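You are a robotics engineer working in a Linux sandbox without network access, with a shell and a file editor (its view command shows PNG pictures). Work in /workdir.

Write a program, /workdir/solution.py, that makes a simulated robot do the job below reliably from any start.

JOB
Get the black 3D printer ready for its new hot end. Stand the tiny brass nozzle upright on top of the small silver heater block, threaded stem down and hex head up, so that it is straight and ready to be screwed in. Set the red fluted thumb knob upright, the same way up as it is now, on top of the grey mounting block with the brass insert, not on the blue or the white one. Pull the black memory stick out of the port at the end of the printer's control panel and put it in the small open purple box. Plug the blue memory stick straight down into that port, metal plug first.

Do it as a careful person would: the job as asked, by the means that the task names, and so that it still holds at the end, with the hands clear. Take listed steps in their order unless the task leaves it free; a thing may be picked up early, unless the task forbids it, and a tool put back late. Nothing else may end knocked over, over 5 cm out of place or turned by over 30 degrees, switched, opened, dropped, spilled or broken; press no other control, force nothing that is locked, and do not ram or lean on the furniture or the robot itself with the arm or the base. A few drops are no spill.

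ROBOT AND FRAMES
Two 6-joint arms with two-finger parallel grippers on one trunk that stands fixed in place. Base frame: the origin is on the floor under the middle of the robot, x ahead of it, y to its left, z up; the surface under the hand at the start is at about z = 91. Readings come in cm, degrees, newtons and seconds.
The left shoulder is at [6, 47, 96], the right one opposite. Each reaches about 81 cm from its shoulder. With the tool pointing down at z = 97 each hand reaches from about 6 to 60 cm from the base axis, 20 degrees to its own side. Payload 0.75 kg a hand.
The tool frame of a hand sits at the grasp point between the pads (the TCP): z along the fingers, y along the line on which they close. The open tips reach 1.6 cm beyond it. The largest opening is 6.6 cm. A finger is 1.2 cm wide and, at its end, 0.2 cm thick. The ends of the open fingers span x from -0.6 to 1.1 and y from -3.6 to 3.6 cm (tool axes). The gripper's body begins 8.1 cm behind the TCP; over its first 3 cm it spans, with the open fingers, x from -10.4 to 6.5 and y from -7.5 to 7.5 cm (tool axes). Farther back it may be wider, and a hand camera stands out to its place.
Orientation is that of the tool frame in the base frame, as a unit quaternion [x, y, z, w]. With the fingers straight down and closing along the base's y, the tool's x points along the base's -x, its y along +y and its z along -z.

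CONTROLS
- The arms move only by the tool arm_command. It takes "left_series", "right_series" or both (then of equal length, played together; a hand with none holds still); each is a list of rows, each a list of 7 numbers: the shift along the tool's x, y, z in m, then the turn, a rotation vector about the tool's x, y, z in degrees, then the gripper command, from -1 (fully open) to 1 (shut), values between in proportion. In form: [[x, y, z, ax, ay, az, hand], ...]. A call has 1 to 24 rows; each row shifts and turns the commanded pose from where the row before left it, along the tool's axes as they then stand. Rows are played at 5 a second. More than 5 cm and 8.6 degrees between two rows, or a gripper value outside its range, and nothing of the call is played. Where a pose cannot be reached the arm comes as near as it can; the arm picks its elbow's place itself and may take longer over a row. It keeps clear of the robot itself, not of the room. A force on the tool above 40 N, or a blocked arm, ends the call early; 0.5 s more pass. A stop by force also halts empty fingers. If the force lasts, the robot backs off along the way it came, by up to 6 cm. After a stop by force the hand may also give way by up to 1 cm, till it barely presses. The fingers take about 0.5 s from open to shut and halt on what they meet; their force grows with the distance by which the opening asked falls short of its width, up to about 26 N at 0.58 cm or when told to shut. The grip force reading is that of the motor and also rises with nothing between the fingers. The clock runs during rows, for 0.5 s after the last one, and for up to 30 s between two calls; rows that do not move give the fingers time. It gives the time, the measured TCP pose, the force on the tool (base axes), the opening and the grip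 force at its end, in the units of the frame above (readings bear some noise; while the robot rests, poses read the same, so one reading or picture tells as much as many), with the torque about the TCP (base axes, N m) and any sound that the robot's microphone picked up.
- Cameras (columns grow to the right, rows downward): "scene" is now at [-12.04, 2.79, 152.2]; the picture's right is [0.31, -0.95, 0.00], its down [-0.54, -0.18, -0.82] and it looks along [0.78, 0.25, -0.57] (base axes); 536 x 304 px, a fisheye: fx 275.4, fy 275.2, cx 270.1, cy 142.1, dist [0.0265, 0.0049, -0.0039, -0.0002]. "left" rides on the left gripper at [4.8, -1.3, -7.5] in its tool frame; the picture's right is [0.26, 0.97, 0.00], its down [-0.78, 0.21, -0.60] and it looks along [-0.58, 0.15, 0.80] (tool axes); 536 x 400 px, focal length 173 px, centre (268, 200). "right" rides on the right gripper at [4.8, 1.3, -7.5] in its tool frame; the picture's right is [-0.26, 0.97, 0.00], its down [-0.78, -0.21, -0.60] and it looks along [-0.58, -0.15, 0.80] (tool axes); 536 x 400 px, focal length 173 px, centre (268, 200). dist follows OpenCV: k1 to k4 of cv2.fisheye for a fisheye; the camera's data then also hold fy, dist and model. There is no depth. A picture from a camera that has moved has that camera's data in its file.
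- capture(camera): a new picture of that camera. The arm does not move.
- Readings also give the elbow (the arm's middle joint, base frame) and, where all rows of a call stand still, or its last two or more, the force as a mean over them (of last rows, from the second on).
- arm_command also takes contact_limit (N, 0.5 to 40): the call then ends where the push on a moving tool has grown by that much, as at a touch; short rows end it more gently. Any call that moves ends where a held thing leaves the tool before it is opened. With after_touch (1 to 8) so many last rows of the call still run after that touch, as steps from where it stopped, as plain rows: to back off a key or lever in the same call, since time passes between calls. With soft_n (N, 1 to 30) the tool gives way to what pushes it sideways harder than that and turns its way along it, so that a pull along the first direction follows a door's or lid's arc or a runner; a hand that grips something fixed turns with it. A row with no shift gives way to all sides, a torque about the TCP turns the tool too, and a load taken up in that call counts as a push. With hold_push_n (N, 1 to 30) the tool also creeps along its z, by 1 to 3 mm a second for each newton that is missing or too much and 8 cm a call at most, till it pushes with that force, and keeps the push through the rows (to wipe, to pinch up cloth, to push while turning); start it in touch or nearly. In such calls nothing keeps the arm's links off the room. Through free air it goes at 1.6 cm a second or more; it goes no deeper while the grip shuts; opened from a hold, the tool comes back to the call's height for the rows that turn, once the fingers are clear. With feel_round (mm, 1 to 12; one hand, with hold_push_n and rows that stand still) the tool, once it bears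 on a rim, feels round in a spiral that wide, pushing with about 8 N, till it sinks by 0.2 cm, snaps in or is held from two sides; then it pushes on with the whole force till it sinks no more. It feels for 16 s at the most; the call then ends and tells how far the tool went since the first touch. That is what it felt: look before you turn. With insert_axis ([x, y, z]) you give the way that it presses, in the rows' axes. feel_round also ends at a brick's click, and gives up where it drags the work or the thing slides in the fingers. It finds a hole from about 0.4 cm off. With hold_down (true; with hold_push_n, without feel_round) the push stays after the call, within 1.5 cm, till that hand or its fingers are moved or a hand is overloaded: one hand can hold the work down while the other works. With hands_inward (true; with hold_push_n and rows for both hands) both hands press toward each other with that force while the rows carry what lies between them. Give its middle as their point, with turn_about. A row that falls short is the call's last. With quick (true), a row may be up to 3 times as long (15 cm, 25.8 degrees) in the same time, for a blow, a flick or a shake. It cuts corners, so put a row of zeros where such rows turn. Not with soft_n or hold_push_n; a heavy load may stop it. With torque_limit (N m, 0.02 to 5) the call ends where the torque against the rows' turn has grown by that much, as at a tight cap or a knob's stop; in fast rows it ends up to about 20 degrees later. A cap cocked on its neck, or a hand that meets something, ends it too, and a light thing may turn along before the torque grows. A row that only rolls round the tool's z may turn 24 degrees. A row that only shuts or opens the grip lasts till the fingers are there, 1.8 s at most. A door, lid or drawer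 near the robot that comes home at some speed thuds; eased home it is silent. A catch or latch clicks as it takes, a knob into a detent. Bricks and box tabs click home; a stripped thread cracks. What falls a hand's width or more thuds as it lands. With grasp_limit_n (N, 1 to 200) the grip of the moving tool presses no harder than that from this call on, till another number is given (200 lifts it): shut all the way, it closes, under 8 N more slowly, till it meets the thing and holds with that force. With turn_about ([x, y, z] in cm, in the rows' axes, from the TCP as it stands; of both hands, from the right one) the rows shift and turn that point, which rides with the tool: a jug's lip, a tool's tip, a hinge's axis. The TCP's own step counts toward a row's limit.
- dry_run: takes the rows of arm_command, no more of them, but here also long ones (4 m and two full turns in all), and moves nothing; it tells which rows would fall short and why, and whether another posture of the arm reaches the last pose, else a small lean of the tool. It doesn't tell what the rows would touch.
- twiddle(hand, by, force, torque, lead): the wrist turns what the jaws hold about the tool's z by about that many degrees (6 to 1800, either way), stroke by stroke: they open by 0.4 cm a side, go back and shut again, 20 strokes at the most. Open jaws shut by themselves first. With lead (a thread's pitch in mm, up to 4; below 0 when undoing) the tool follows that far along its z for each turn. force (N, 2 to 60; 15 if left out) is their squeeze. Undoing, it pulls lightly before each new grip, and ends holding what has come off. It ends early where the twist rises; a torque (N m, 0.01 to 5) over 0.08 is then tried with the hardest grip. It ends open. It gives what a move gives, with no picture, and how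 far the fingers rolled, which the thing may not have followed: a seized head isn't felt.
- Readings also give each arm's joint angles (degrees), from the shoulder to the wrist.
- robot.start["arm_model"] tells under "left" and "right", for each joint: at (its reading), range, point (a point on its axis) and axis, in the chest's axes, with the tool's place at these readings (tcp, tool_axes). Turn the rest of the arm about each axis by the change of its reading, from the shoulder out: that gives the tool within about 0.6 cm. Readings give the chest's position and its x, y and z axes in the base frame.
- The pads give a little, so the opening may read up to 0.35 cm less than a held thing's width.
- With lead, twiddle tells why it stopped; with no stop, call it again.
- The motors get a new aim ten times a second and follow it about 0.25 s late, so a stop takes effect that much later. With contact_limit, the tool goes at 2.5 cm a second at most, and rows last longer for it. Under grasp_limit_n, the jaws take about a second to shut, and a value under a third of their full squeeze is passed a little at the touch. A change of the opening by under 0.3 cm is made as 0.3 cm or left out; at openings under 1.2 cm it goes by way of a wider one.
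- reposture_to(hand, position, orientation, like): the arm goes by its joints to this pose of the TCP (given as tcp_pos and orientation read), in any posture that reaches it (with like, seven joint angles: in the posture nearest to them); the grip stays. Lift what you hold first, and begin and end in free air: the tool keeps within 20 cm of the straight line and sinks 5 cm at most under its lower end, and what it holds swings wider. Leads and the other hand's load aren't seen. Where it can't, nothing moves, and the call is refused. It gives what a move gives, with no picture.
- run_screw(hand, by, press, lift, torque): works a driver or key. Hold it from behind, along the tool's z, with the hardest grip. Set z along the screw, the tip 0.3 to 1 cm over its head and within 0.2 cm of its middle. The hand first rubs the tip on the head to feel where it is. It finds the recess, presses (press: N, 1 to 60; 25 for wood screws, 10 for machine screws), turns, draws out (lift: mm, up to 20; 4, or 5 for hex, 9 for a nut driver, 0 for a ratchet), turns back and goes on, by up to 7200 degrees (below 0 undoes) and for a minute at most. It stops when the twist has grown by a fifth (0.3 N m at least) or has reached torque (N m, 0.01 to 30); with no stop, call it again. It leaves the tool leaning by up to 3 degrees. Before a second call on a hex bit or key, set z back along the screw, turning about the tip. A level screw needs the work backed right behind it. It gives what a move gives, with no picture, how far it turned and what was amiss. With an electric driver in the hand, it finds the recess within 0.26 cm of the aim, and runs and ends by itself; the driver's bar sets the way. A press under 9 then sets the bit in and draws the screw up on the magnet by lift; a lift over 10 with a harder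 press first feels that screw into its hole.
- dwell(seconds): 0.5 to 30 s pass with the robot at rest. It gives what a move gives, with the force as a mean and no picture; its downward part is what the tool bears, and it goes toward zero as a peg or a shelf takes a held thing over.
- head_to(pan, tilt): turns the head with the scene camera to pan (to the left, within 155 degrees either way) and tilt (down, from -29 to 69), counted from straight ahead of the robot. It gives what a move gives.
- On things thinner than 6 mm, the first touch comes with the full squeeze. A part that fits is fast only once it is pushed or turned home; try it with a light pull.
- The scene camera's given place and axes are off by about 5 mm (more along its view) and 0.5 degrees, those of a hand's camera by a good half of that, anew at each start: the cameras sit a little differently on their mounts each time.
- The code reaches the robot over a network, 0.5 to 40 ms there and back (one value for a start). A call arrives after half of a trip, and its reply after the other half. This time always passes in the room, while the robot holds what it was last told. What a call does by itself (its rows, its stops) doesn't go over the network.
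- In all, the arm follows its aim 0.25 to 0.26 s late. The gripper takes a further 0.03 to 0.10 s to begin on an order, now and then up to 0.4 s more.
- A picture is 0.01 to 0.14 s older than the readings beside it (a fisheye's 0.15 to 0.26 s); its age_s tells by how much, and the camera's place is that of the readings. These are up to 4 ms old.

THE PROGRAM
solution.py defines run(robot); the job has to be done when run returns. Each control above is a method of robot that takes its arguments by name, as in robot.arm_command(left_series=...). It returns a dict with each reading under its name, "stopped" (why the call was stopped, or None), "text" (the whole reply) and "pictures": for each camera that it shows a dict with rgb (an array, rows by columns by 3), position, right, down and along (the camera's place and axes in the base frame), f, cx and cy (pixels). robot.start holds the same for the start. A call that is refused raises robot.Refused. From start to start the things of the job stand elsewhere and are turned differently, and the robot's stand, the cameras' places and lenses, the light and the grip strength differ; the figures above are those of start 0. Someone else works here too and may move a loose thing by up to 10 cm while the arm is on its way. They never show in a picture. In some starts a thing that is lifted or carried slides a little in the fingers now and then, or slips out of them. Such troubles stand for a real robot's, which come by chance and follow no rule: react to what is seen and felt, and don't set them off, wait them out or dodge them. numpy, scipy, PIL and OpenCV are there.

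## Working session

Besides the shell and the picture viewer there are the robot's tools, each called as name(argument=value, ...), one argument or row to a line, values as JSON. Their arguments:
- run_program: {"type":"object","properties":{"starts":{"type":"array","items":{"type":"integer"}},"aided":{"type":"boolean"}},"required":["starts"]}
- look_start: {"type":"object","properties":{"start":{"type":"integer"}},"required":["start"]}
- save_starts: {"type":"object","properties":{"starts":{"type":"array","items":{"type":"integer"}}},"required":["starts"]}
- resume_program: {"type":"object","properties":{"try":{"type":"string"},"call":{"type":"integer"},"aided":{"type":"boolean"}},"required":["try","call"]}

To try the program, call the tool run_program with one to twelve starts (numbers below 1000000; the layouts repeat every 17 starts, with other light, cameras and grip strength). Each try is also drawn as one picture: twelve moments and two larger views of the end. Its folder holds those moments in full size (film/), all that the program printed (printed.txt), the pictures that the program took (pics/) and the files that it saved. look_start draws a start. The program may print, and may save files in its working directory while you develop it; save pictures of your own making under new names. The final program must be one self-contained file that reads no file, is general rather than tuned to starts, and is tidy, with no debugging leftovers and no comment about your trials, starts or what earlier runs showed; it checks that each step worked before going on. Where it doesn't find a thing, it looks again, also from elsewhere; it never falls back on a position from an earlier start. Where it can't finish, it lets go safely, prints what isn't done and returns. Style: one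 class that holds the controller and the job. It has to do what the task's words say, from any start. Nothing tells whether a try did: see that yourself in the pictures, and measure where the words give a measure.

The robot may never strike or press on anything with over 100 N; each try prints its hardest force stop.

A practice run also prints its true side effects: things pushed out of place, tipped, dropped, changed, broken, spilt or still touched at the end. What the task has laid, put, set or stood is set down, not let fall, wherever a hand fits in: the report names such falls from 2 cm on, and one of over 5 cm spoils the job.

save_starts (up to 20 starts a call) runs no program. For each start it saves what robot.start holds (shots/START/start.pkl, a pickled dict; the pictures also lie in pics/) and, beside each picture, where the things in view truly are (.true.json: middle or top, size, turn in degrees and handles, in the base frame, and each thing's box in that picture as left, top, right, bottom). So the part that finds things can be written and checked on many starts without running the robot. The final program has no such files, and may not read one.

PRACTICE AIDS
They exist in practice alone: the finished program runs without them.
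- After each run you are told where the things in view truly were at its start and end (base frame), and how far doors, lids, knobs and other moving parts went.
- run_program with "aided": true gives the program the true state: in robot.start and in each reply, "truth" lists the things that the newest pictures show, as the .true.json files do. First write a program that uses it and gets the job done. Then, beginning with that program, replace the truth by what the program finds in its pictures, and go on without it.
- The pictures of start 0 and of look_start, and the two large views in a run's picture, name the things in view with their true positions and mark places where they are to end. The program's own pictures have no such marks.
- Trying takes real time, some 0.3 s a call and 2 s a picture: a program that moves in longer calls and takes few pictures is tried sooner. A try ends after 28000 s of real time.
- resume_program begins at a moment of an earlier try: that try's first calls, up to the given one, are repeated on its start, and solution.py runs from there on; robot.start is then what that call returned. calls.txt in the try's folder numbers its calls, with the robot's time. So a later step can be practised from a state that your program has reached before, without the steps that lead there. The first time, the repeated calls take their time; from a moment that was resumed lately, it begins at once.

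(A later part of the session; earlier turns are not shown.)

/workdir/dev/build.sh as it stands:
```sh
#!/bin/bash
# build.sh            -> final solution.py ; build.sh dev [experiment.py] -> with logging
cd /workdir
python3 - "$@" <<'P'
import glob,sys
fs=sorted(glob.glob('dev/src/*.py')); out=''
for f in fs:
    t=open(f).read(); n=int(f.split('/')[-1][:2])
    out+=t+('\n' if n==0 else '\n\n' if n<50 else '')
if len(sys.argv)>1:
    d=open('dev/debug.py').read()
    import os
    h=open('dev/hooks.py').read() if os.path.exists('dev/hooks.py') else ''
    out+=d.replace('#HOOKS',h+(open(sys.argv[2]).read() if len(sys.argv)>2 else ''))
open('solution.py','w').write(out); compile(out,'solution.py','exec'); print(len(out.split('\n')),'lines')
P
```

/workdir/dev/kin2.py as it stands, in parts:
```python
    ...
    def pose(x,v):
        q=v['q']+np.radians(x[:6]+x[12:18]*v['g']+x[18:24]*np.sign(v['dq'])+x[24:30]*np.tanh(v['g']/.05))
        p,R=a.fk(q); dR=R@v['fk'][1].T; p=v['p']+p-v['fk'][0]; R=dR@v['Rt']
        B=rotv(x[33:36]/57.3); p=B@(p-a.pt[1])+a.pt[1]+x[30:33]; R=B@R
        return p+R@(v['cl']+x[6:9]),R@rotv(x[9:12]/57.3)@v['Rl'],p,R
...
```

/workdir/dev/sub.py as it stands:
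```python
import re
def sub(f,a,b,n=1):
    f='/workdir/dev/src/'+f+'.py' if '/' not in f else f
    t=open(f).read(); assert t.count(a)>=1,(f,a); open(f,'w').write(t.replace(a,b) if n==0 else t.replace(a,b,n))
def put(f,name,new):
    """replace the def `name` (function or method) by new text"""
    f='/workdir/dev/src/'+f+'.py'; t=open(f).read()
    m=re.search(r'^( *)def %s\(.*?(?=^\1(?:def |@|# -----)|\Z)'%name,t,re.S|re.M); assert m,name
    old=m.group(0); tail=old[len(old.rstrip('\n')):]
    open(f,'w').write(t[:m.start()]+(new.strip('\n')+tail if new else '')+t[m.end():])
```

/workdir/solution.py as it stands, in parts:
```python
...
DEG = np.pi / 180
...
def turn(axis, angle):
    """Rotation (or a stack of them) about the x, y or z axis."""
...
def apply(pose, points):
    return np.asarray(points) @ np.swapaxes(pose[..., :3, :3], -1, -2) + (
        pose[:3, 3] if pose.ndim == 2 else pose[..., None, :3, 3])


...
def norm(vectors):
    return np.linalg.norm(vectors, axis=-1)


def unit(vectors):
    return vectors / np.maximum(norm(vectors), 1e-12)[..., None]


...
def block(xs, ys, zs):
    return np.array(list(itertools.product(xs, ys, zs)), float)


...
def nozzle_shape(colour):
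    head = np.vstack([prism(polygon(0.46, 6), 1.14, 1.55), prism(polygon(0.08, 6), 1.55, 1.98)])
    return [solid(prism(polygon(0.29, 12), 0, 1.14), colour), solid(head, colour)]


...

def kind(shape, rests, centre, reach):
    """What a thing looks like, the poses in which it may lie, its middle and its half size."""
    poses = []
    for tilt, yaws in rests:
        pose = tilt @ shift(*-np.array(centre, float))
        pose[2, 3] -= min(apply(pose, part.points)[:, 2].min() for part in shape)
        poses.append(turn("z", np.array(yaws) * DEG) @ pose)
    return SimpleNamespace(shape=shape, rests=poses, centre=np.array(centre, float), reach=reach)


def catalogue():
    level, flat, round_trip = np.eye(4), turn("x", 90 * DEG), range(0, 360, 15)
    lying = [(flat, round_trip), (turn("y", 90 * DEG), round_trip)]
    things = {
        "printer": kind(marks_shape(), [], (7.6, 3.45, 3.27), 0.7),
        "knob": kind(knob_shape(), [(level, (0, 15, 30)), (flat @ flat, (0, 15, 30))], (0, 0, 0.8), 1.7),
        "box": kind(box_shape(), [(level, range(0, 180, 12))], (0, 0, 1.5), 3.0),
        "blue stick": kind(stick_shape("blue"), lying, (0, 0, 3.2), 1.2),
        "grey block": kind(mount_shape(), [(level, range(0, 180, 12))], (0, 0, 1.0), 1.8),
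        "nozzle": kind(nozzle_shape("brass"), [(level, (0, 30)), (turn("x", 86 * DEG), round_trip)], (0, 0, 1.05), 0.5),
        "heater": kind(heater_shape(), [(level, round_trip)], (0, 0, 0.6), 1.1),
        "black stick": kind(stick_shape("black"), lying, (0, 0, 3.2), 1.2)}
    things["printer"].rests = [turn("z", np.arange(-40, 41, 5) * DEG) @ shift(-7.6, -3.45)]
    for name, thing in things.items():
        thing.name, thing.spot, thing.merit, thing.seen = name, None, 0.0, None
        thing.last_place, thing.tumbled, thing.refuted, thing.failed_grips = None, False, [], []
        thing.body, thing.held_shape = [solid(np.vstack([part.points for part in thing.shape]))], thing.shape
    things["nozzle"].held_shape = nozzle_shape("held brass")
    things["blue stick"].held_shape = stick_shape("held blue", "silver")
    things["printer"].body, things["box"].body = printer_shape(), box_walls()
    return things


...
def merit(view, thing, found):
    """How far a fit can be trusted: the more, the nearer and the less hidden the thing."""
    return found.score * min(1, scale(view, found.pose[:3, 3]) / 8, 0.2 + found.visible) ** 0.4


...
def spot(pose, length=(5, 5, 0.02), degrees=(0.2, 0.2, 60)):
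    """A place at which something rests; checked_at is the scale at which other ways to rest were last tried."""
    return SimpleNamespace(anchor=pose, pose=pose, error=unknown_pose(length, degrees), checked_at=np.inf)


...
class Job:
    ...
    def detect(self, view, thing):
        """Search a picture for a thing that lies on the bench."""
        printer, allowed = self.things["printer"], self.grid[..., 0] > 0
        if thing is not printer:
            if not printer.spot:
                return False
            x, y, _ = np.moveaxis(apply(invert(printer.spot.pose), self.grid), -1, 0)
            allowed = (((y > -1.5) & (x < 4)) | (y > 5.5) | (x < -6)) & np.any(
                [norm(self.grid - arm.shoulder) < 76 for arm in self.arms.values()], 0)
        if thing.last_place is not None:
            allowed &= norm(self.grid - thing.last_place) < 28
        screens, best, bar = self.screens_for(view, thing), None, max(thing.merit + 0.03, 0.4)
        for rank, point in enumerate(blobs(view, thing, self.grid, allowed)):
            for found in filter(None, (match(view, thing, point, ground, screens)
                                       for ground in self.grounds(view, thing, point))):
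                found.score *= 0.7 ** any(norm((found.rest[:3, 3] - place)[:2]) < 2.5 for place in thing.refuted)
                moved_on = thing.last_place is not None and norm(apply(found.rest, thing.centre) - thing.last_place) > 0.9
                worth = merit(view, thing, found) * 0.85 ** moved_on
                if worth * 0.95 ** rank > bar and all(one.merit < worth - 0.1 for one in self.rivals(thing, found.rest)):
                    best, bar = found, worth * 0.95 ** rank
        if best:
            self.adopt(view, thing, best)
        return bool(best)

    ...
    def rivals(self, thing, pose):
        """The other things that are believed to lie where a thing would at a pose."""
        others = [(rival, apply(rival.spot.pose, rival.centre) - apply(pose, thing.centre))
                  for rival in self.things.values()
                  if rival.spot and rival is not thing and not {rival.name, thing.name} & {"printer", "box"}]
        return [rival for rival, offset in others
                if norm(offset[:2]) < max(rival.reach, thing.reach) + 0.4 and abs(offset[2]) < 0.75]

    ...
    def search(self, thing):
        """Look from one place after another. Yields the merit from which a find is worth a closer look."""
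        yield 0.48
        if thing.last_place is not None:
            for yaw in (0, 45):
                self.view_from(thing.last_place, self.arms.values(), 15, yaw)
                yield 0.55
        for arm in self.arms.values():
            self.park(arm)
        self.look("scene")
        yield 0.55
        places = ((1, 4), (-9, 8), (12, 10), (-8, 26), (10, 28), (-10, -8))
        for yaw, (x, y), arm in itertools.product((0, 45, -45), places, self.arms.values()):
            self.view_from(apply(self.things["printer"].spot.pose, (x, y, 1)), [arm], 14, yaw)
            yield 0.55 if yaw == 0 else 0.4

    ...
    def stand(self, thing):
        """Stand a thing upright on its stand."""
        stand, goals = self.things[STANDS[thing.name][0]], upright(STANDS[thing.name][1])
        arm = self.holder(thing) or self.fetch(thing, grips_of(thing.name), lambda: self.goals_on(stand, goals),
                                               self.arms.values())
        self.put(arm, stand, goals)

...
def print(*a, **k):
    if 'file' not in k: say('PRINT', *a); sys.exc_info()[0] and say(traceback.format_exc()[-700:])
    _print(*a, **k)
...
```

```bash
cd /workdir; python3 - <<'P'
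exec(open('dev/sub.py').read())
sub('50_see','allowed &= norm(self.grid - thing.last_place) < 28','allowed &= norm(self.grid - thing.last_place) < thing.roam')
sub('20_shapes','''    return SimpleNamespace(shape=shape, rests=poses, centre=np.array(centre, float), reach=reach)''','''    return SimpleNamespace(shape=shape, rests=poses, centre=np.array(centre, float), reach=reach, roam=roam)''')
sub('20_shapes','''def kind(shape, rests, centre, reach):
    """What a thing looks like, the poses in which it may lie, its middle and its half size."""''','''def kind(shape, rests, centre, reach, roam=28):
    """What a thing looks like, the poses in which it may lie, its middle, its half size and how far it may stray."""''')
sub('20_shapes','''        "nozzle": kind(nozzle_shape("brass"), [(level, (0, 30)), (turn("x", 86 * DEG), round_trip)], (0, 0, 1.05), 0.5),''','''        "nozzle": kind(nozzle_shape("brass"), [(level, (0, 30)), (turn("x", 86 * DEG), round_trip)],
                       (0, 0, 1.05), 0.5, roam=70),''')
sub('70_handle','''        for yaw, (x, y), arm in itertools.product((0, 45, -45), places, self.arms.values()):
''','''        outskirts = ((-8, 48), (10, 48), (-20, 32), (-20, 12), (-20, -8)) if thing.tumbled else ()
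        for yaw, (x, y), arm in itertools.product((0, 45, -45), places + outskirts, self.arms.values()):
''')
P
bash dev/build.sh; python3 -m pyflakes solution.py 2>&1 | head; awk 'length>122 {print FILENAME":"FNR": "length}' solution.py; python3 - <<'P'
import ast,re
t=open('/workdir/solution.py').read(); tree=ast.parse(t)
names=[n.name for n in ast.walk(tree) if isinstance(n,(ast.FunctionDef,ast.ClassDef))]
for n in ast.walk(tree):
    if isinstance(n,ast.Assign) and n.col_offset==0:
        for tg in n.targets:
            names+=[x.id for x in ast.walk(tg) if isinstance(x,ast.Name)]
print([n for n in names if len(re.findall(r'\b%s\b'%n,t))<2])
print([n.name for n in tree.body if isinstance(n,ast.ClassDef)])
P
cat dev/src/30_vision.py dev/src/35_bundle.py
```

```text
1929 lines
python3.13: No module named pyflakes
solution.py:305: 125
solution.py:481: 124
solution.py:1042: 124
solution.py:1280: 125
['__init__']
['Job']
# ---------------------------------------------------------------- vision

SURE = 0.74  # the merit from which a thing counts as found


def make_view(name, picture):
    """A picture with its colours scaled so that the bench is white, and its lens."""
    image = picture["rgb"].astype(np.float32)
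    smooth = cv2.blur(image, (5, 5))
    upper = smooth[:len(smooth) * 2 // 3].reshape(-1, 3)
    level = upper.min(1)
    bench = upper[(level >= 0.8 * np.percentile(level, 97)) & (level >= 0.6 * upper.max(1))]
    white = np.median(bench, 0) if len(bench) else np.full(3, 200.0)
    axes = Rotation.from_matrix(np.transpose([picture[key] for key in ("right", "down", "along")]))
    return SimpleNamespace(
        camera=name, image=image / white.astype(np.float32), size=np.array(image.shape[1::-1]),
        read=frame(axes.as_matrix(), picture["position"]), sightings=[],
        focal=np.array([picture["f"], picture.get("fy", picture["f"])]),
        centre=np.array([picture["cx"], picture["cy"]]) - 0.5,
        fisheye=np.array(picture["dist"]) if picture.get("model") == "fisheye" else None)


def project(view, points):
    """Pixels at which points of the base frame show."""
    points = (points - view.pose[:3, 3]) @ view.pose[:3, :3]
    flat = points[..., :2] / np.maximum(points[..., 2:], 0.05)
    if view.fisheye is not None:
        radius = np.maximum(norm(flat), 1e-9)
        angle = np.arctan(radius)
        flat = flat * (angle * np.polyval([*view.fisheye[::-1], 1], angle ** 2) / radius)[..., None]
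    return flat * view.focal + view.centre


def sight_line(view, pixels):
    """Unit directions in which pixels look."""
    flat = (np.asarray(pixels, float) - view.centre) / view.focal
    if view.fisheye is not None:
        angle = radius = np.maximum(norm(flat), 1e-9)
        for _ in range(5):
            angle = radius / np.polyval([*view.fisheye[::-1], 1], angle ** 2)
        flat = flat * (np.tan(np.minimum(angle, 1.5)) / radius)[..., None]
    return unit(np.concatenate([flat, np.ones_like(flat[..., :1])], -1)) @ view.pose[:3, :3].T


def on_level(view, pixels, height):
    """Where the sight lines of pixels come down to a height."""
    rays, eye = sight_line(view, pixels), view.pose[:3, 3]
    return eye + rays * (height - eye[2]) / np.minimum(rays[..., 2:], -1e-3)


def in_sight(view, points, screens=()):
    """Which points lie inside the picture and behind none of the screens."""
    pixels = project(view, points)
    inside = ((pixels >= 3) & (pixels <= view.size - 4)).all(-1)
    return inside & ~hidden(screens, view.pose[:3, 3], points) if len(points) else inside


def sample(image, pixels):
    grid = np.asarray(pixels, np.float32).reshape(-1, pixels.shape[-2], 2)
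    values = cv2.remap(image, grid, None, cv2.INTER_LINEAR, borderMode=cv2.BORDER_REPLICATE)
    return values.reshape(pixels.shape[:-1] + image.shape[2:])


def likeness(colours, paint):
    """Which colours lie within a paint's range."""
    hue, saturation, value = np.moveaxis(cv2.cvtColor(colours, cv2.COLOR_RGB2HSV), -1, 0)
    hues, saturations, values = (np.transpose(paint[key]) for key in ("hue", "saturation", "value"))
    return ((np.abs((hue - hues[0] + 180) % 360 - 180) <= hues[1]) & (value >= values[0]) & (value <= values[1])
            & (saturation >= saturations[0]) & (saturation <= saturations[1]))


def outline(view, shape, pose, screens=(), spacing=1.5):
    """Points along the visible edges of a shape at a pose, and the share of it that is in sight.

    Each has its place on the shape, its pixel, the outward normal there, the pixel of its
    part's middle and that part's paint.
    """
    eye, found = apply(invert(pose), view.pose[:3, 3]), []
    for part in shape:
        if part.paint is None:
            continue
        facing = (part.planes @ np.r_[eye, 1] > 0)[part.faces]
        shown = facing[:, 0] != facing[:, 1]
        if not PAINTS[part.paint]["signed"]:
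            shown |= facing.all(1) & (np.prod(part.planes[part.faces, :3], 1).sum(1) < 0.5) & (len(part.planes) == 6)
        ends = part.points[part.ends[shown]]
        tips = project(view, apply(pose, ends))
        run = tips[:, 1] - tips[:, 0]
        counts = np.diff(np.round(np.r_[0, np.cumsum(np.minimum(norm(run) / spacing, 25))])).astype(int)
        edge = np.repeat(np.arange(len(ends)), counts)
        share = (np.arange(len(edge)) - (np.cumsum(counts) - counts)[edge] + 0.5) / counts[edge]
        points = ends[edge, 0] + share[:, None] * (ends[edge, 1] - ends[edge, 0])
        pixels, middle = project(view, apply(pose, points)), project(view, apply(pose, part.middle))
        normals = unit(run[edge, ::-1] * (1, -1))
        normals *= np.sign((normals * (pixels - middle)).sum(1, keepdims=True))
        keep = np.ones(len(points), bool)
        for other in shape:
            if other is not part and len(points):
                entry = crossing(other, eye, points, 0.01)
                merges = other.paint == part.paint and PAINTS[part.paint]["signed"]
                keep &= entry == np.inf if merges else entry > 1 - 0.1 / norm(eye - part.middle)
        shared = {key: np.repeat([value], keep.sum(), 0) for key, value in {**PAINTS[part.paint], "middle": middle}.items()}
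        found.append(dict(points=points[keep], pixels=pixels[keep], normals=normals[keep], **shared))
    edges = SimpleNamespace(**{key: np.concatenate([part[key] for part in found]) for key in found[0]})
    visible = in_sight(view, apply(pose, edges.points), screens)
    return select(edges, visible), visible.sum() / max(len(visible), 1)


def select(edges, keep):
    return SimpleNamespace(**{name: values[keep] for name, values in vars(edges).items()})


def trace(view, edges, reach):
    """How far outward each edge point shows in the picture (px), and how strongly."""
    steps = np.arange(-reach - 1, reach + 1.01, 0.5)
    colours = sample(view.image, edges.pixels[:, None] + steps[:, None] * edges.normals[:, None])
    profile = np.einsum("nsc,nc->ns", colours, edges.mix)
    slope = (profile[:, :-3] - profile[:, 3:]) / 1.5
    slope = np.where(edges.signed[:, None], slope, np.abs(slope))
    steps = (steps[:-3] + steps[3:]) / 2
    best = (slope * np.exp(-0.5 * (steps / reach) ** 2)).argmax(1)
    rows = np.arange(len(best))
    for _ in range(2):
        best = np.clip(best, 1, len(steps) - 2)
        best += (slope[rows, best + 1] > slope[rows, best]).astype(int) - (slope[rows, best - 1] > slope[rows, best])
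    best = np.clip(best, 1, len(steps) - 2)
    before, peak, after = (slope[rows, best + k] for k in (-1, 0, 1))
    vertex = 0.5 * (after - before) / np.maximum(2 * peak - before - after, 1e-6)
    return steps[best] + 0.5 * np.clip(vertex, -1, 1), np.where(np.abs(vertex) <= 1, peak, 0)


def misfit(view, edges, pose, tolerance):
    """Weighted misses of traced edge points, and their rates for a twist of the shape."""
    points = apply(pose, edges.points)
    pixels = project(view, points + 1e-3 * np.eye(4, 3, -1)[:, None])
    miss = ((edges.pixels - pixels[0]) * edges.normals).sum(1)
    pull = ((pixels[1:] - pixels[0]) * edges.normals).sum(2).T / 1e-3
    rows = np.c_[pull, np.cross(points, pull), miss]
    weight = edges.weight / (1 + (miss / tolerance) ** 2)
    rows -= 0.7 * np.outer(edges.signed, (weight * edges.signed) @ rows) / ((weight @ edges.signed) + 1e-9)
    rows *= np.sqrt(weight)[:, None]
    return rows[:, :6], rows[:, 6]


def fit(view, shape, pose, spread, screens=(), reaches=(2.5, 2, 1.5)):
    """Lay a shape's outline on the picture's edges; spread is the doubt in pose (a covariance)."""
    prior, step = np.linalg.inv(spread), np.zeros(6)
    for reach in reaches:
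        edges, visible = outline(view, shape, nudge(pose, step), screens)
        if len(edges.points) < 6:
            return None
        offset, strength = trace(view, edges, reach)
        edges.pixels += (offset + edges.inset)[:, None] * edges.normals
        edges.weight = np.clip(strength / 0.06 - 0.4, 0, 1) * min(1, 40 / len(offset)) / 0.5 ** 2
        for _ in range(2):
            rates, miss = misfit(view, edges, nudge(pose, step), reach / 3)
            rates = rates @ adjoint(shift(*pose[:3, 3] + step[:3]))
            step += np.linalg.solve(rates.T @ rates + prior, rates.T @ miss - prior @ step)
    pose = nudge(pose, step)
    miss = ((edges.pixels - project(view, apply(pose, edges.points))) * edges.normals).sum(1)
    ground = sample(view.image, (edges.pixels + 3 * edges.normals)[None])
    light = float(np.clip(np.median(ground), 0.55, 1)) if edges.shady.mean() > 0.5 else 1.0
    support = np.mean(np.clip(strength / light / 0.06 - 0.4, 0, 1) * np.exp(-0.5 * (miss / 0.8) ** 2))
    inside = likeness(sample(view.image, (0.7 * edges.pixels + 0.3 * edges.middle)[None]), vars(edges))[0]
    around = likeness(1.2 / light * ground, vars(edges))[0]
    score = support * inside.mean() * (1 - 0.7 * np.mean(around & edges.signed))
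    return SimpleNamespace(pose=pose, edges=edges, visible=visible, support=support, score=score,
                           strain=step @ prior @ step, spread=np.linalg.inv(rates.T @ rates + prior))


def fit_held(view, load, sunk, angle, length, degrees):
    """Fit a held thing as if it had sunk and swung between the pads, give or take a length and some degrees."""
    pad = view.tool @ shift(*PAD - 0.6 * Z)
    pose = shift(z=-sunk) @ pad @ turn("y", angle * DEG) @ invert(pad) @ view.tool @ load.pose
    axes = adjoint(shift(*-pose[:3, 3]) @ pad)
    spread = axes @ doubt((length, 0.035, length), (0.4, degrees, 0.4)) @ axes.T + doubt((0, 0, length), 0)
    return fit(view, load.thing.held_shape, pose, spread, view.screens, (3, 2, 1.5))


def slide(view, edges, radius):
    """The shift (px) within a radius at which an outline lies best on edges, and how well."""
    edges = select(edges, slice(None, None, 1 + len(edges.points) // 50))
    steps = np.arange(-int(radius), int(radius) + 1.0)
    shifts = np.stack(np.meshgrid(steps, steps), -1).reshape(-1, 2)
    shifts = shifts[norm(shifts) <= radius]
    pixels = edges.pixels + shifts[:, None]
    change = sample(view.image, pixels - edges.normals) - sample(view.image, pixels + edges.normals)
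    slope = (change * edges.mix).sum(2) / 2
    slope = np.where(edges.signed, slope, np.abs(slope))
    score = (slope / (np.abs(slope) + 0.08)).mean(1)
    return shifts[score.argmax()], score.max()


def doubt(length, degrees):
    """Covariance of a pose from its deviations along and about the base's axes."""
    return np.diag(np.r_[np.broadcast_to(length, 3), np.broadcast_to(degrees, 3) * DEG] ** 2)


def scale(view, point):
    """Pixels to a cm at a point."""
    return view.focal[0] / norm(point - view.pose[:3, 3])


def blobs(view, thing, grid, allowed, count=5):
    """Points of a grid on the bench at which a patch of a thing's colour and size shows.

    A shady colour is told from the bench around it, and mostly by its near side.
    """
    paint = PAINTS["orange" if thing.name == "printer" else thing.shape[0].paint]
    points = grid + apply(thing.rests[0][0], thing.centre)[2] * Z
    pixels = project(view, points)
    colours = sample(cv2.GaussianBlur(view.image, (0, 0), 0.5), pixels)
    plan = (likeness(colours, paint) & ((pixels >= 0) & (pixels < view.size)).all(-1)).astype(np.float32)
    cells = thing.reach / norm(grid[0, 1] - grid[0, 0])
    around = plan
    if paint["shady"]:
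        grey = np.clip(colours.mean(2) * 200, 0, 255).astype(np.uint8)
        ground = cv2.medianBlur(grey, int(5 * cells) | 1)
        around = plan * (grey < 0.85 * ground) if paint["signed"] else np.clip(cv2.absdiff(grey, ground) / 16, 0, 1)
        plan = around * plan * (ground > 135)
        points += 1.5 * unit(points - view.pose[:3, 3]) * (1, 1, 0)
    response = cv2.GaussianBlur(plan, (0, 0), 0.6 * cells) - cv2.GaussianBlur(around, (0, 0), 1.5 * cells)
    peaks = (response == cv2.dilate(response, np.ones((int(3 * cells) | 1,) * 2))) & (response > 0.07) & allowed
    return points[peaks][np.argsort(-response[peaks])[:count]]


def bare_bench(view, grid):
    """Which points of a grid show plain bench, with nothing else near them."""
    pixels = project(view, grid)
    colours = sample(view.image, pixels)
    grey = cv2.GaussianBlur(colours.mean(2), (0, 0), 1)
    plain = (likeness(colours, PAINTS["bench"]) & (np.abs(grey - cv2.GaussianBlur(grey, (0, 0), 4)) < 0.035)
             & ((pixels >= 0) & (pixels < view.size)).all(-1) & (scale(view, grid) > 3))
    return cv2.erode(plain.astype(np.uint8), np.ones((9, 9))) > 0


def match(view, thing, point, ground, screens):
    """The best fit of a thing that rests at the height of ground and shows about at a point.

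    Unless it has tumbled, its usual way of resting is favoured.
    """
    pixel, size, fits = project(view, point), scale(view, point), []
    stray = thing.reach * (0.9 if PAINTS[thing.shape[0].paint]["shady"] else 0.6)
    loose = doubt((0.5, 0.5, 0.015 * norm(point - view.pose[:3, 3])), (2, 2, 8))
    for poses in thing.rests:
        height, ranked = ground + apply(poses[0], thing.centre)[2], []
        for pose in poses:
            start = shift(*on_level(view, pixel, height)[:2], ground) @ pose
            edges, visible = outline(view, thing.shape, start, screens)
            if visible > 0.5 and len(edges.points) >= 6:
                step, score = slide(view, edges, min(1.5 + stray * size, 16))
                ranked.append((score, shift(*on_level(view, pixel + step, height)[:2], ground) @ pose))
        for _, pose in sorted(ranked, key=lambda entry: -entry[0])[:3]:
            found = fit(view, thing.shape, pose, loose, screens, (max(0.4 * size, 2.5), 2.5, 2, 1.5))
            if found and found.visible > 0.45:
                place = on_level(view, project(view, apply(found.pose, thing.centre)), height)
                found.rest = (shift(*place) @ turn("z", pose_error(pose, found.pose)[5])
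                              @ shift(*-apply(pose, thing.centre)) @ pose)
                found.score *= 1 if thing.tumbled or poses is thing.rests[0] else 0.78
                fits.append(found)
    return max(fits, key=lambda found: found.score, default=None)


def merit(view, thing, found):
    """How far a fit can be trusted: the more, the nearer and the less hidden the thing."""
    return found.score * min(1, scale(view, found.pose[:3, 3]) / 8, 0.2 + found.visible) ** 0.4
# ---------------------------------------------------------------- calibration
# The motors' readings are some degrees off. The errors of the arms and cameras and the
# places of the things are therefore estimated together, from all outlines seen so far.


def unknown(*sigma):
    """Numbers to be estimated, expected to be zero within sigma."""
    return SimpleNamespace(value=np.zeros(len(sigma)), sigma=np.array(sigma, float))


def unknown_pose(length, degrees):
    return unknown(*np.broadcast_to(length, 3), *np.broadcast_to(degrees, 3) * DEG)


def arm_errors():
    return SimpleNamespace(zero=unknown(*np.array((1, 1, 1, 1.5, 2.5, 3)) * DEG),
                           base=unknown_pose((0.4, 0.3, 0.2), 0.3), mount=unknown_pose((0.2, 0.2, 0.4), 0.35))


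def true_base(arm):
    return shift(*arm.shoulder) @ from_twist(arm.errors.base.value) @ shift(*-arm.shoulder)


def true_frames(arm, joints):
    """Where the links and the tool truly are at these readings."""
    base = true_base(arm)
    return [base @ pose for pose in link_frames(arm, joints + arm.errors.zero.value)]


def readings_for(arm, pose):
    """The joint readings at which the tool truly has a pose (or a stack of them)."""
    return inverse(arm, invert(true_base(arm)) @ pose) - arm.errors.zero.value


def aim_view(view):
    """Set a view's pose by the present estimates, and list how each unknown moves it."""
    if view.arm is None:
        view.pose = view.read @ from_twist(view.mount.value) @ from_twist(view.slack.value)
        view.links = [(view.mount, adjoint(view.pose)), (view.slack, adjoint(view.pose))]
        return
    errors = view.arm.errors
    frames = true_frames(view.arm, view.joints)
    view.tool = frames[-1] @ shift(z=-15) @ from_twist(view.slack.value) @ shift(z=15)
    view.pose = view.tool @ invert(forward(view.arm, view.joints)) @ view.read @ from_twist(view.mount.value)
    points, axes = joint_lines(frames)
    twists = np.hstack([np.cross(points, axes), axes]).T
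    view.links = [(view.mount, adjoint(view.pose)), (view.slack, adjoint(view.tool @ shift(z=-15))),
                  (errors.zero, twists), (errors.base, adjoint(shift(*view.arm.shoulder)))]


def spot(pose, length=(5, 5, 0.02), degrees=(0.2, 0.2, 60)):
    """A place at which something rests; checked_at is the scale at which other ways to rest were last tried."""
    return SimpleNamespace(anchor=pose, pose=pose, error=unknown_pose(length, degrees), checked_at=np.inf)


def links_of(view, place):
    """How each unknown moves a place (or, with none, the fingers) as a view's camera sees it."""
    camera = [(item, -rate) for item, rate in view.links]
    return camera[:1] if place is None else camera + [(place.error, adjoint(shift(*place.pose[:3, 3])))]


def adjust(views, tolerance):
    """One Gauss-Newton step over all sightings. Returns the unknowns' columns and covariance."""
    columns, items, terms = {}, [], []
    for view in views:
        for place, edges in view.sightings:
            links = links_of(view, place)
            for item, _ in links:
                if id(item) not in columns:
                    columns[id(item)] = 6 * len(items) + np.arange(6)
                    items.append(item)
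            rates, miss = misfit(view, edges, view.tool if place is None else place.pose, tolerance)
            rates = rates @ np.hstack([rate for _, rate in links])
            terms.append((np.concatenate([columns[id(item)] for item, _ in links]), rates.T @ rates, rates.T @ miss))
    prior = np.ravel([item.sigma for item in items]) ** -2.0
    matrix, pull = np.diag(prior), -prior * np.ravel([item.value for item in items])
    for where, square, linear in terms:
        matrix[np.ix_(where, where)] += square
        pull[where] += linear
    covariance = np.linalg.inv(matrix)
    for item, step in zip(items, (covariance @ pull).reshape(-1, 6)):
        item.value += step
    for view in views:
        aim_view(view)
        for place, _ in view.sightings:
            if place is not None:
                place.pose = nudge(place.anchor, place.error.value)
    return SimpleNamespace(columns=columns, covariance=covariance, items=items)


def expected_doubt(estimate, view, place):
    """Covariance of a place's pose relative to a view's camera, about the place's origin."""
    to_origin = adjoint(shift(*-place.pose[:3, 3]))
    links = [(item, to_origin @ rate) for item, rate in links_of(view, place)]
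    total = sum(rate * item.sigma ** 2 @ rate.T for item, rate in links if id(item) not in estimate.columns)
    known = [(estimate.columns[id(item)], rate) for item, rate in links if id(item) in estimate.columns]
    if known:
        where, rates = (np.hstack(parts) for parts in zip(*known))
        total = total + rates @ estimate.covariance[np.ix_(where, where)] @ rates.T
    return total
```

```bash
cd /workdir; for n in 305 481 1042 1280; do sed -n ${n}p solution.py; done; awk 'length>120' solution.py | wc -l
```

```text
        parts += [block((x - 1, x + 1), (-5.2, -2.4), (4, 7.5)), block((0.9 * x - 0.9, 0.9 * x + 3.9), (-6.6, -1.8), (0, 2)),
        shared = {key: np.repeat([value], keep.sum(), 0) for key, value in {**PAINTS[part.paint], "middle": middle}.items()}
        fits = [fit_held(view, load, (view.tool @ load.pose)[2, 3] - level, angle, 0.015, 2) for angle in (0, -3, 3, -6, 6)]
            postures = [joints + np.array((0, -lift - fold, fold, 0, 0, 0)) * DEG for lift in (0, 5, 12) for fold in (0, 22)]
11
```

```bash
cd /workdir; awk 'length>120 {print FILENAME":"FNR":"$0}' dev/src/*.py
```

```text
dev/src/20_shapes.py:79:        parts += [block((x - 1, x + 1), (-5.2, -2.4), (4, 7.5)), block((0.9 * x - 0.9, 0.9 * x + 3.9), (-6.6, -1.8), (0, 2)),
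dev/src/30_vision.py:102:        shared = {key: np.repeat([value], keep.sum(), 0) for key, value in {**PAINTS[part.paint], "middle": middle}.items()}
dev/src/40_reach.py:140:    fingers = [solid(np.vstack([shut.points, wide.points])) for shut, wide in zip(fingers_shape(0.8), fingers_shape(4.4))]
dev/src/50_see.py:112:        fits = [fit_held(view, load, (view.tool @ load.pose)[2, 3] - level, angle, 0.015, 2) for angle in (0, -3, 3, -6, 6)]
dev/src/50_see.py:209:                moved_on = thing.last_place is not None and norm(apply(found.rest, thing.centre) - thing.last_place) > 0.9
dev/src/50_see.py:211:                if worth * 0.95 ** rank > bar and all(one.merit < worth - 0.1 for one in self.rivals(thing, found.rest)):
dev/src/60_move.py:96:            postures = [joints + np.array((0, -lift - fold, fold, 0, 0, 0)) * DEG for lift in (0, 5, 12) for fold in (0, 22)]
dev/src/70_handle.py:46:        shunned = sum(4 * np.exp(-norm((tools - failed)[:, :3, :3].reshape(-1, 9)) ** 2) for failed in thing.failed_grips)
dev/src/70_handle.py:164:                costs += 2 * (1 - np.abs(tools[:, :3, 1] @ ahead) + distant * unit(outward) @ ahead) - min(leeway[-1], 3)
dev/src/70_handle.py:263:        """Come down on a tool pose until the load bears. A halt short of the pose may be friction, so it has to last."""
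dev/src/80_job.py:31:        return norm(offset[:2]) < 0.45 * stand.reach and abs(offset[2]) < 0.4 and thing.spot.pose[2, 2] > np.cos(8 * DEG)
```

```bash
cd /workdir; python3 - <<'P'
exec(open('dev/sub.py').read())
sub('20_shapes','(4, 7.5)), block((0.9 * x - 0.9','(4, 7.5)),\n                  block((0.9 * x - 0.9')
sub('30_vision','''shared = {key: np.repeat([value], keep.sum(), 0) for key''','''shared = {key: np.repeat([value], keep.sum(), 0)\n                  for key''')
sub('40_reach','''wide.points])) for shut''','''wide.points]))\n               for shut''')
sub('50_see','''angle, 0.015, 2) for angle''','''angle, 0.015, 2)\n                for angle''')
sub('50_see','''                moved_on = thing.last_place is not None and norm(apply(found.rest, thing.centre) - thing.last_place) > 0.9
                worth = merit(view, thing, found) * 0.85 ** moved_on
                if worth * 0.95 ** rank > bar and all(one.merit < worth - 0.1 for one in self.rivals(thing, found.rest)):''','''                middle, rivals = apply(found.rest, thing.centre), self.rivals(thing, found.rest)
                moved_on = thing.last_place is not None and norm(middle - thing.last_place) > 0.9
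                worth = merit(view, thing, found) * 0.85 ** moved_on
                if worth * 0.95 ** rank > bar and all(rival.merit < worth - 0.1 for rival in rivals):''')
sub('60_move','''* DEG for lift in (0, 5, 12)''','''* DEG\n                        for lift in (0, 5, 12)''')
sub('70_handle','''** 2) for failed in''','''** 2)\n                      for failed in''')
sub('70_handle','''                costs += 2 * (1 - np.abs(tools[:, :3, 1] @ ahead) + distant * unit(outward) @ ahead) - min(leeway[-1], 3)
''','''                costs += 2 * (1 - np.abs(tools[:, :3, 1] @ ahead)) - min(leeway[-1], 3)
                costs += 2 * distant * unit(outward) @ ahead
''')
sub('70_handle','A halt short of the pose may be friction, so it has to last.','A halt short of it may be friction, so it has to last.')
sub('80_job','''        return norm(offset[:2]) < 0.45 * stand.reach and abs(offset[2]) < 0.4 and thing.spot.pose[2, 2] > np.cos(8 * DEG)''','''        straight = thing.spot.pose[2, 2] > np.cos(8 * DEG)
        return straight and norm(offset[:2]) < 0.45 * stand.reach and abs(offset[2]) < 0.4''')
P
bash dev/build.sh; awk 'length>120' solution.py | wc -l; timeout 500 python3 dev/mock.py 9 2>&1 | tail -8; bash dev/build.sh; cp -r dev/src dev/bak5; md5sum solution.py
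```

```text
1938 lines
0
The printer is ready.
calls 147 views 37 cpu 8.5 {'printer': array([ 51. , -14.6,  91. ]), 'knob': array([59.53, -0.44, 93.  ]), 'box': array([ 38.9, -18.7,  91. ]), 'blue stick': array([ 50.71, -14.87,  91.59]), 'grey block': array([59.6, -0.5, 91. ]), 'nozzle': array([52.8 ,  7.79, 92.05]), 'heater': array([52.9,  7.7, 91. ]), 'black stick': array([ 41.08, -19.98,  90.08])}
1938 lines
81133e9fa42aac5c32eb2dedb3142a4c  solution.py
```

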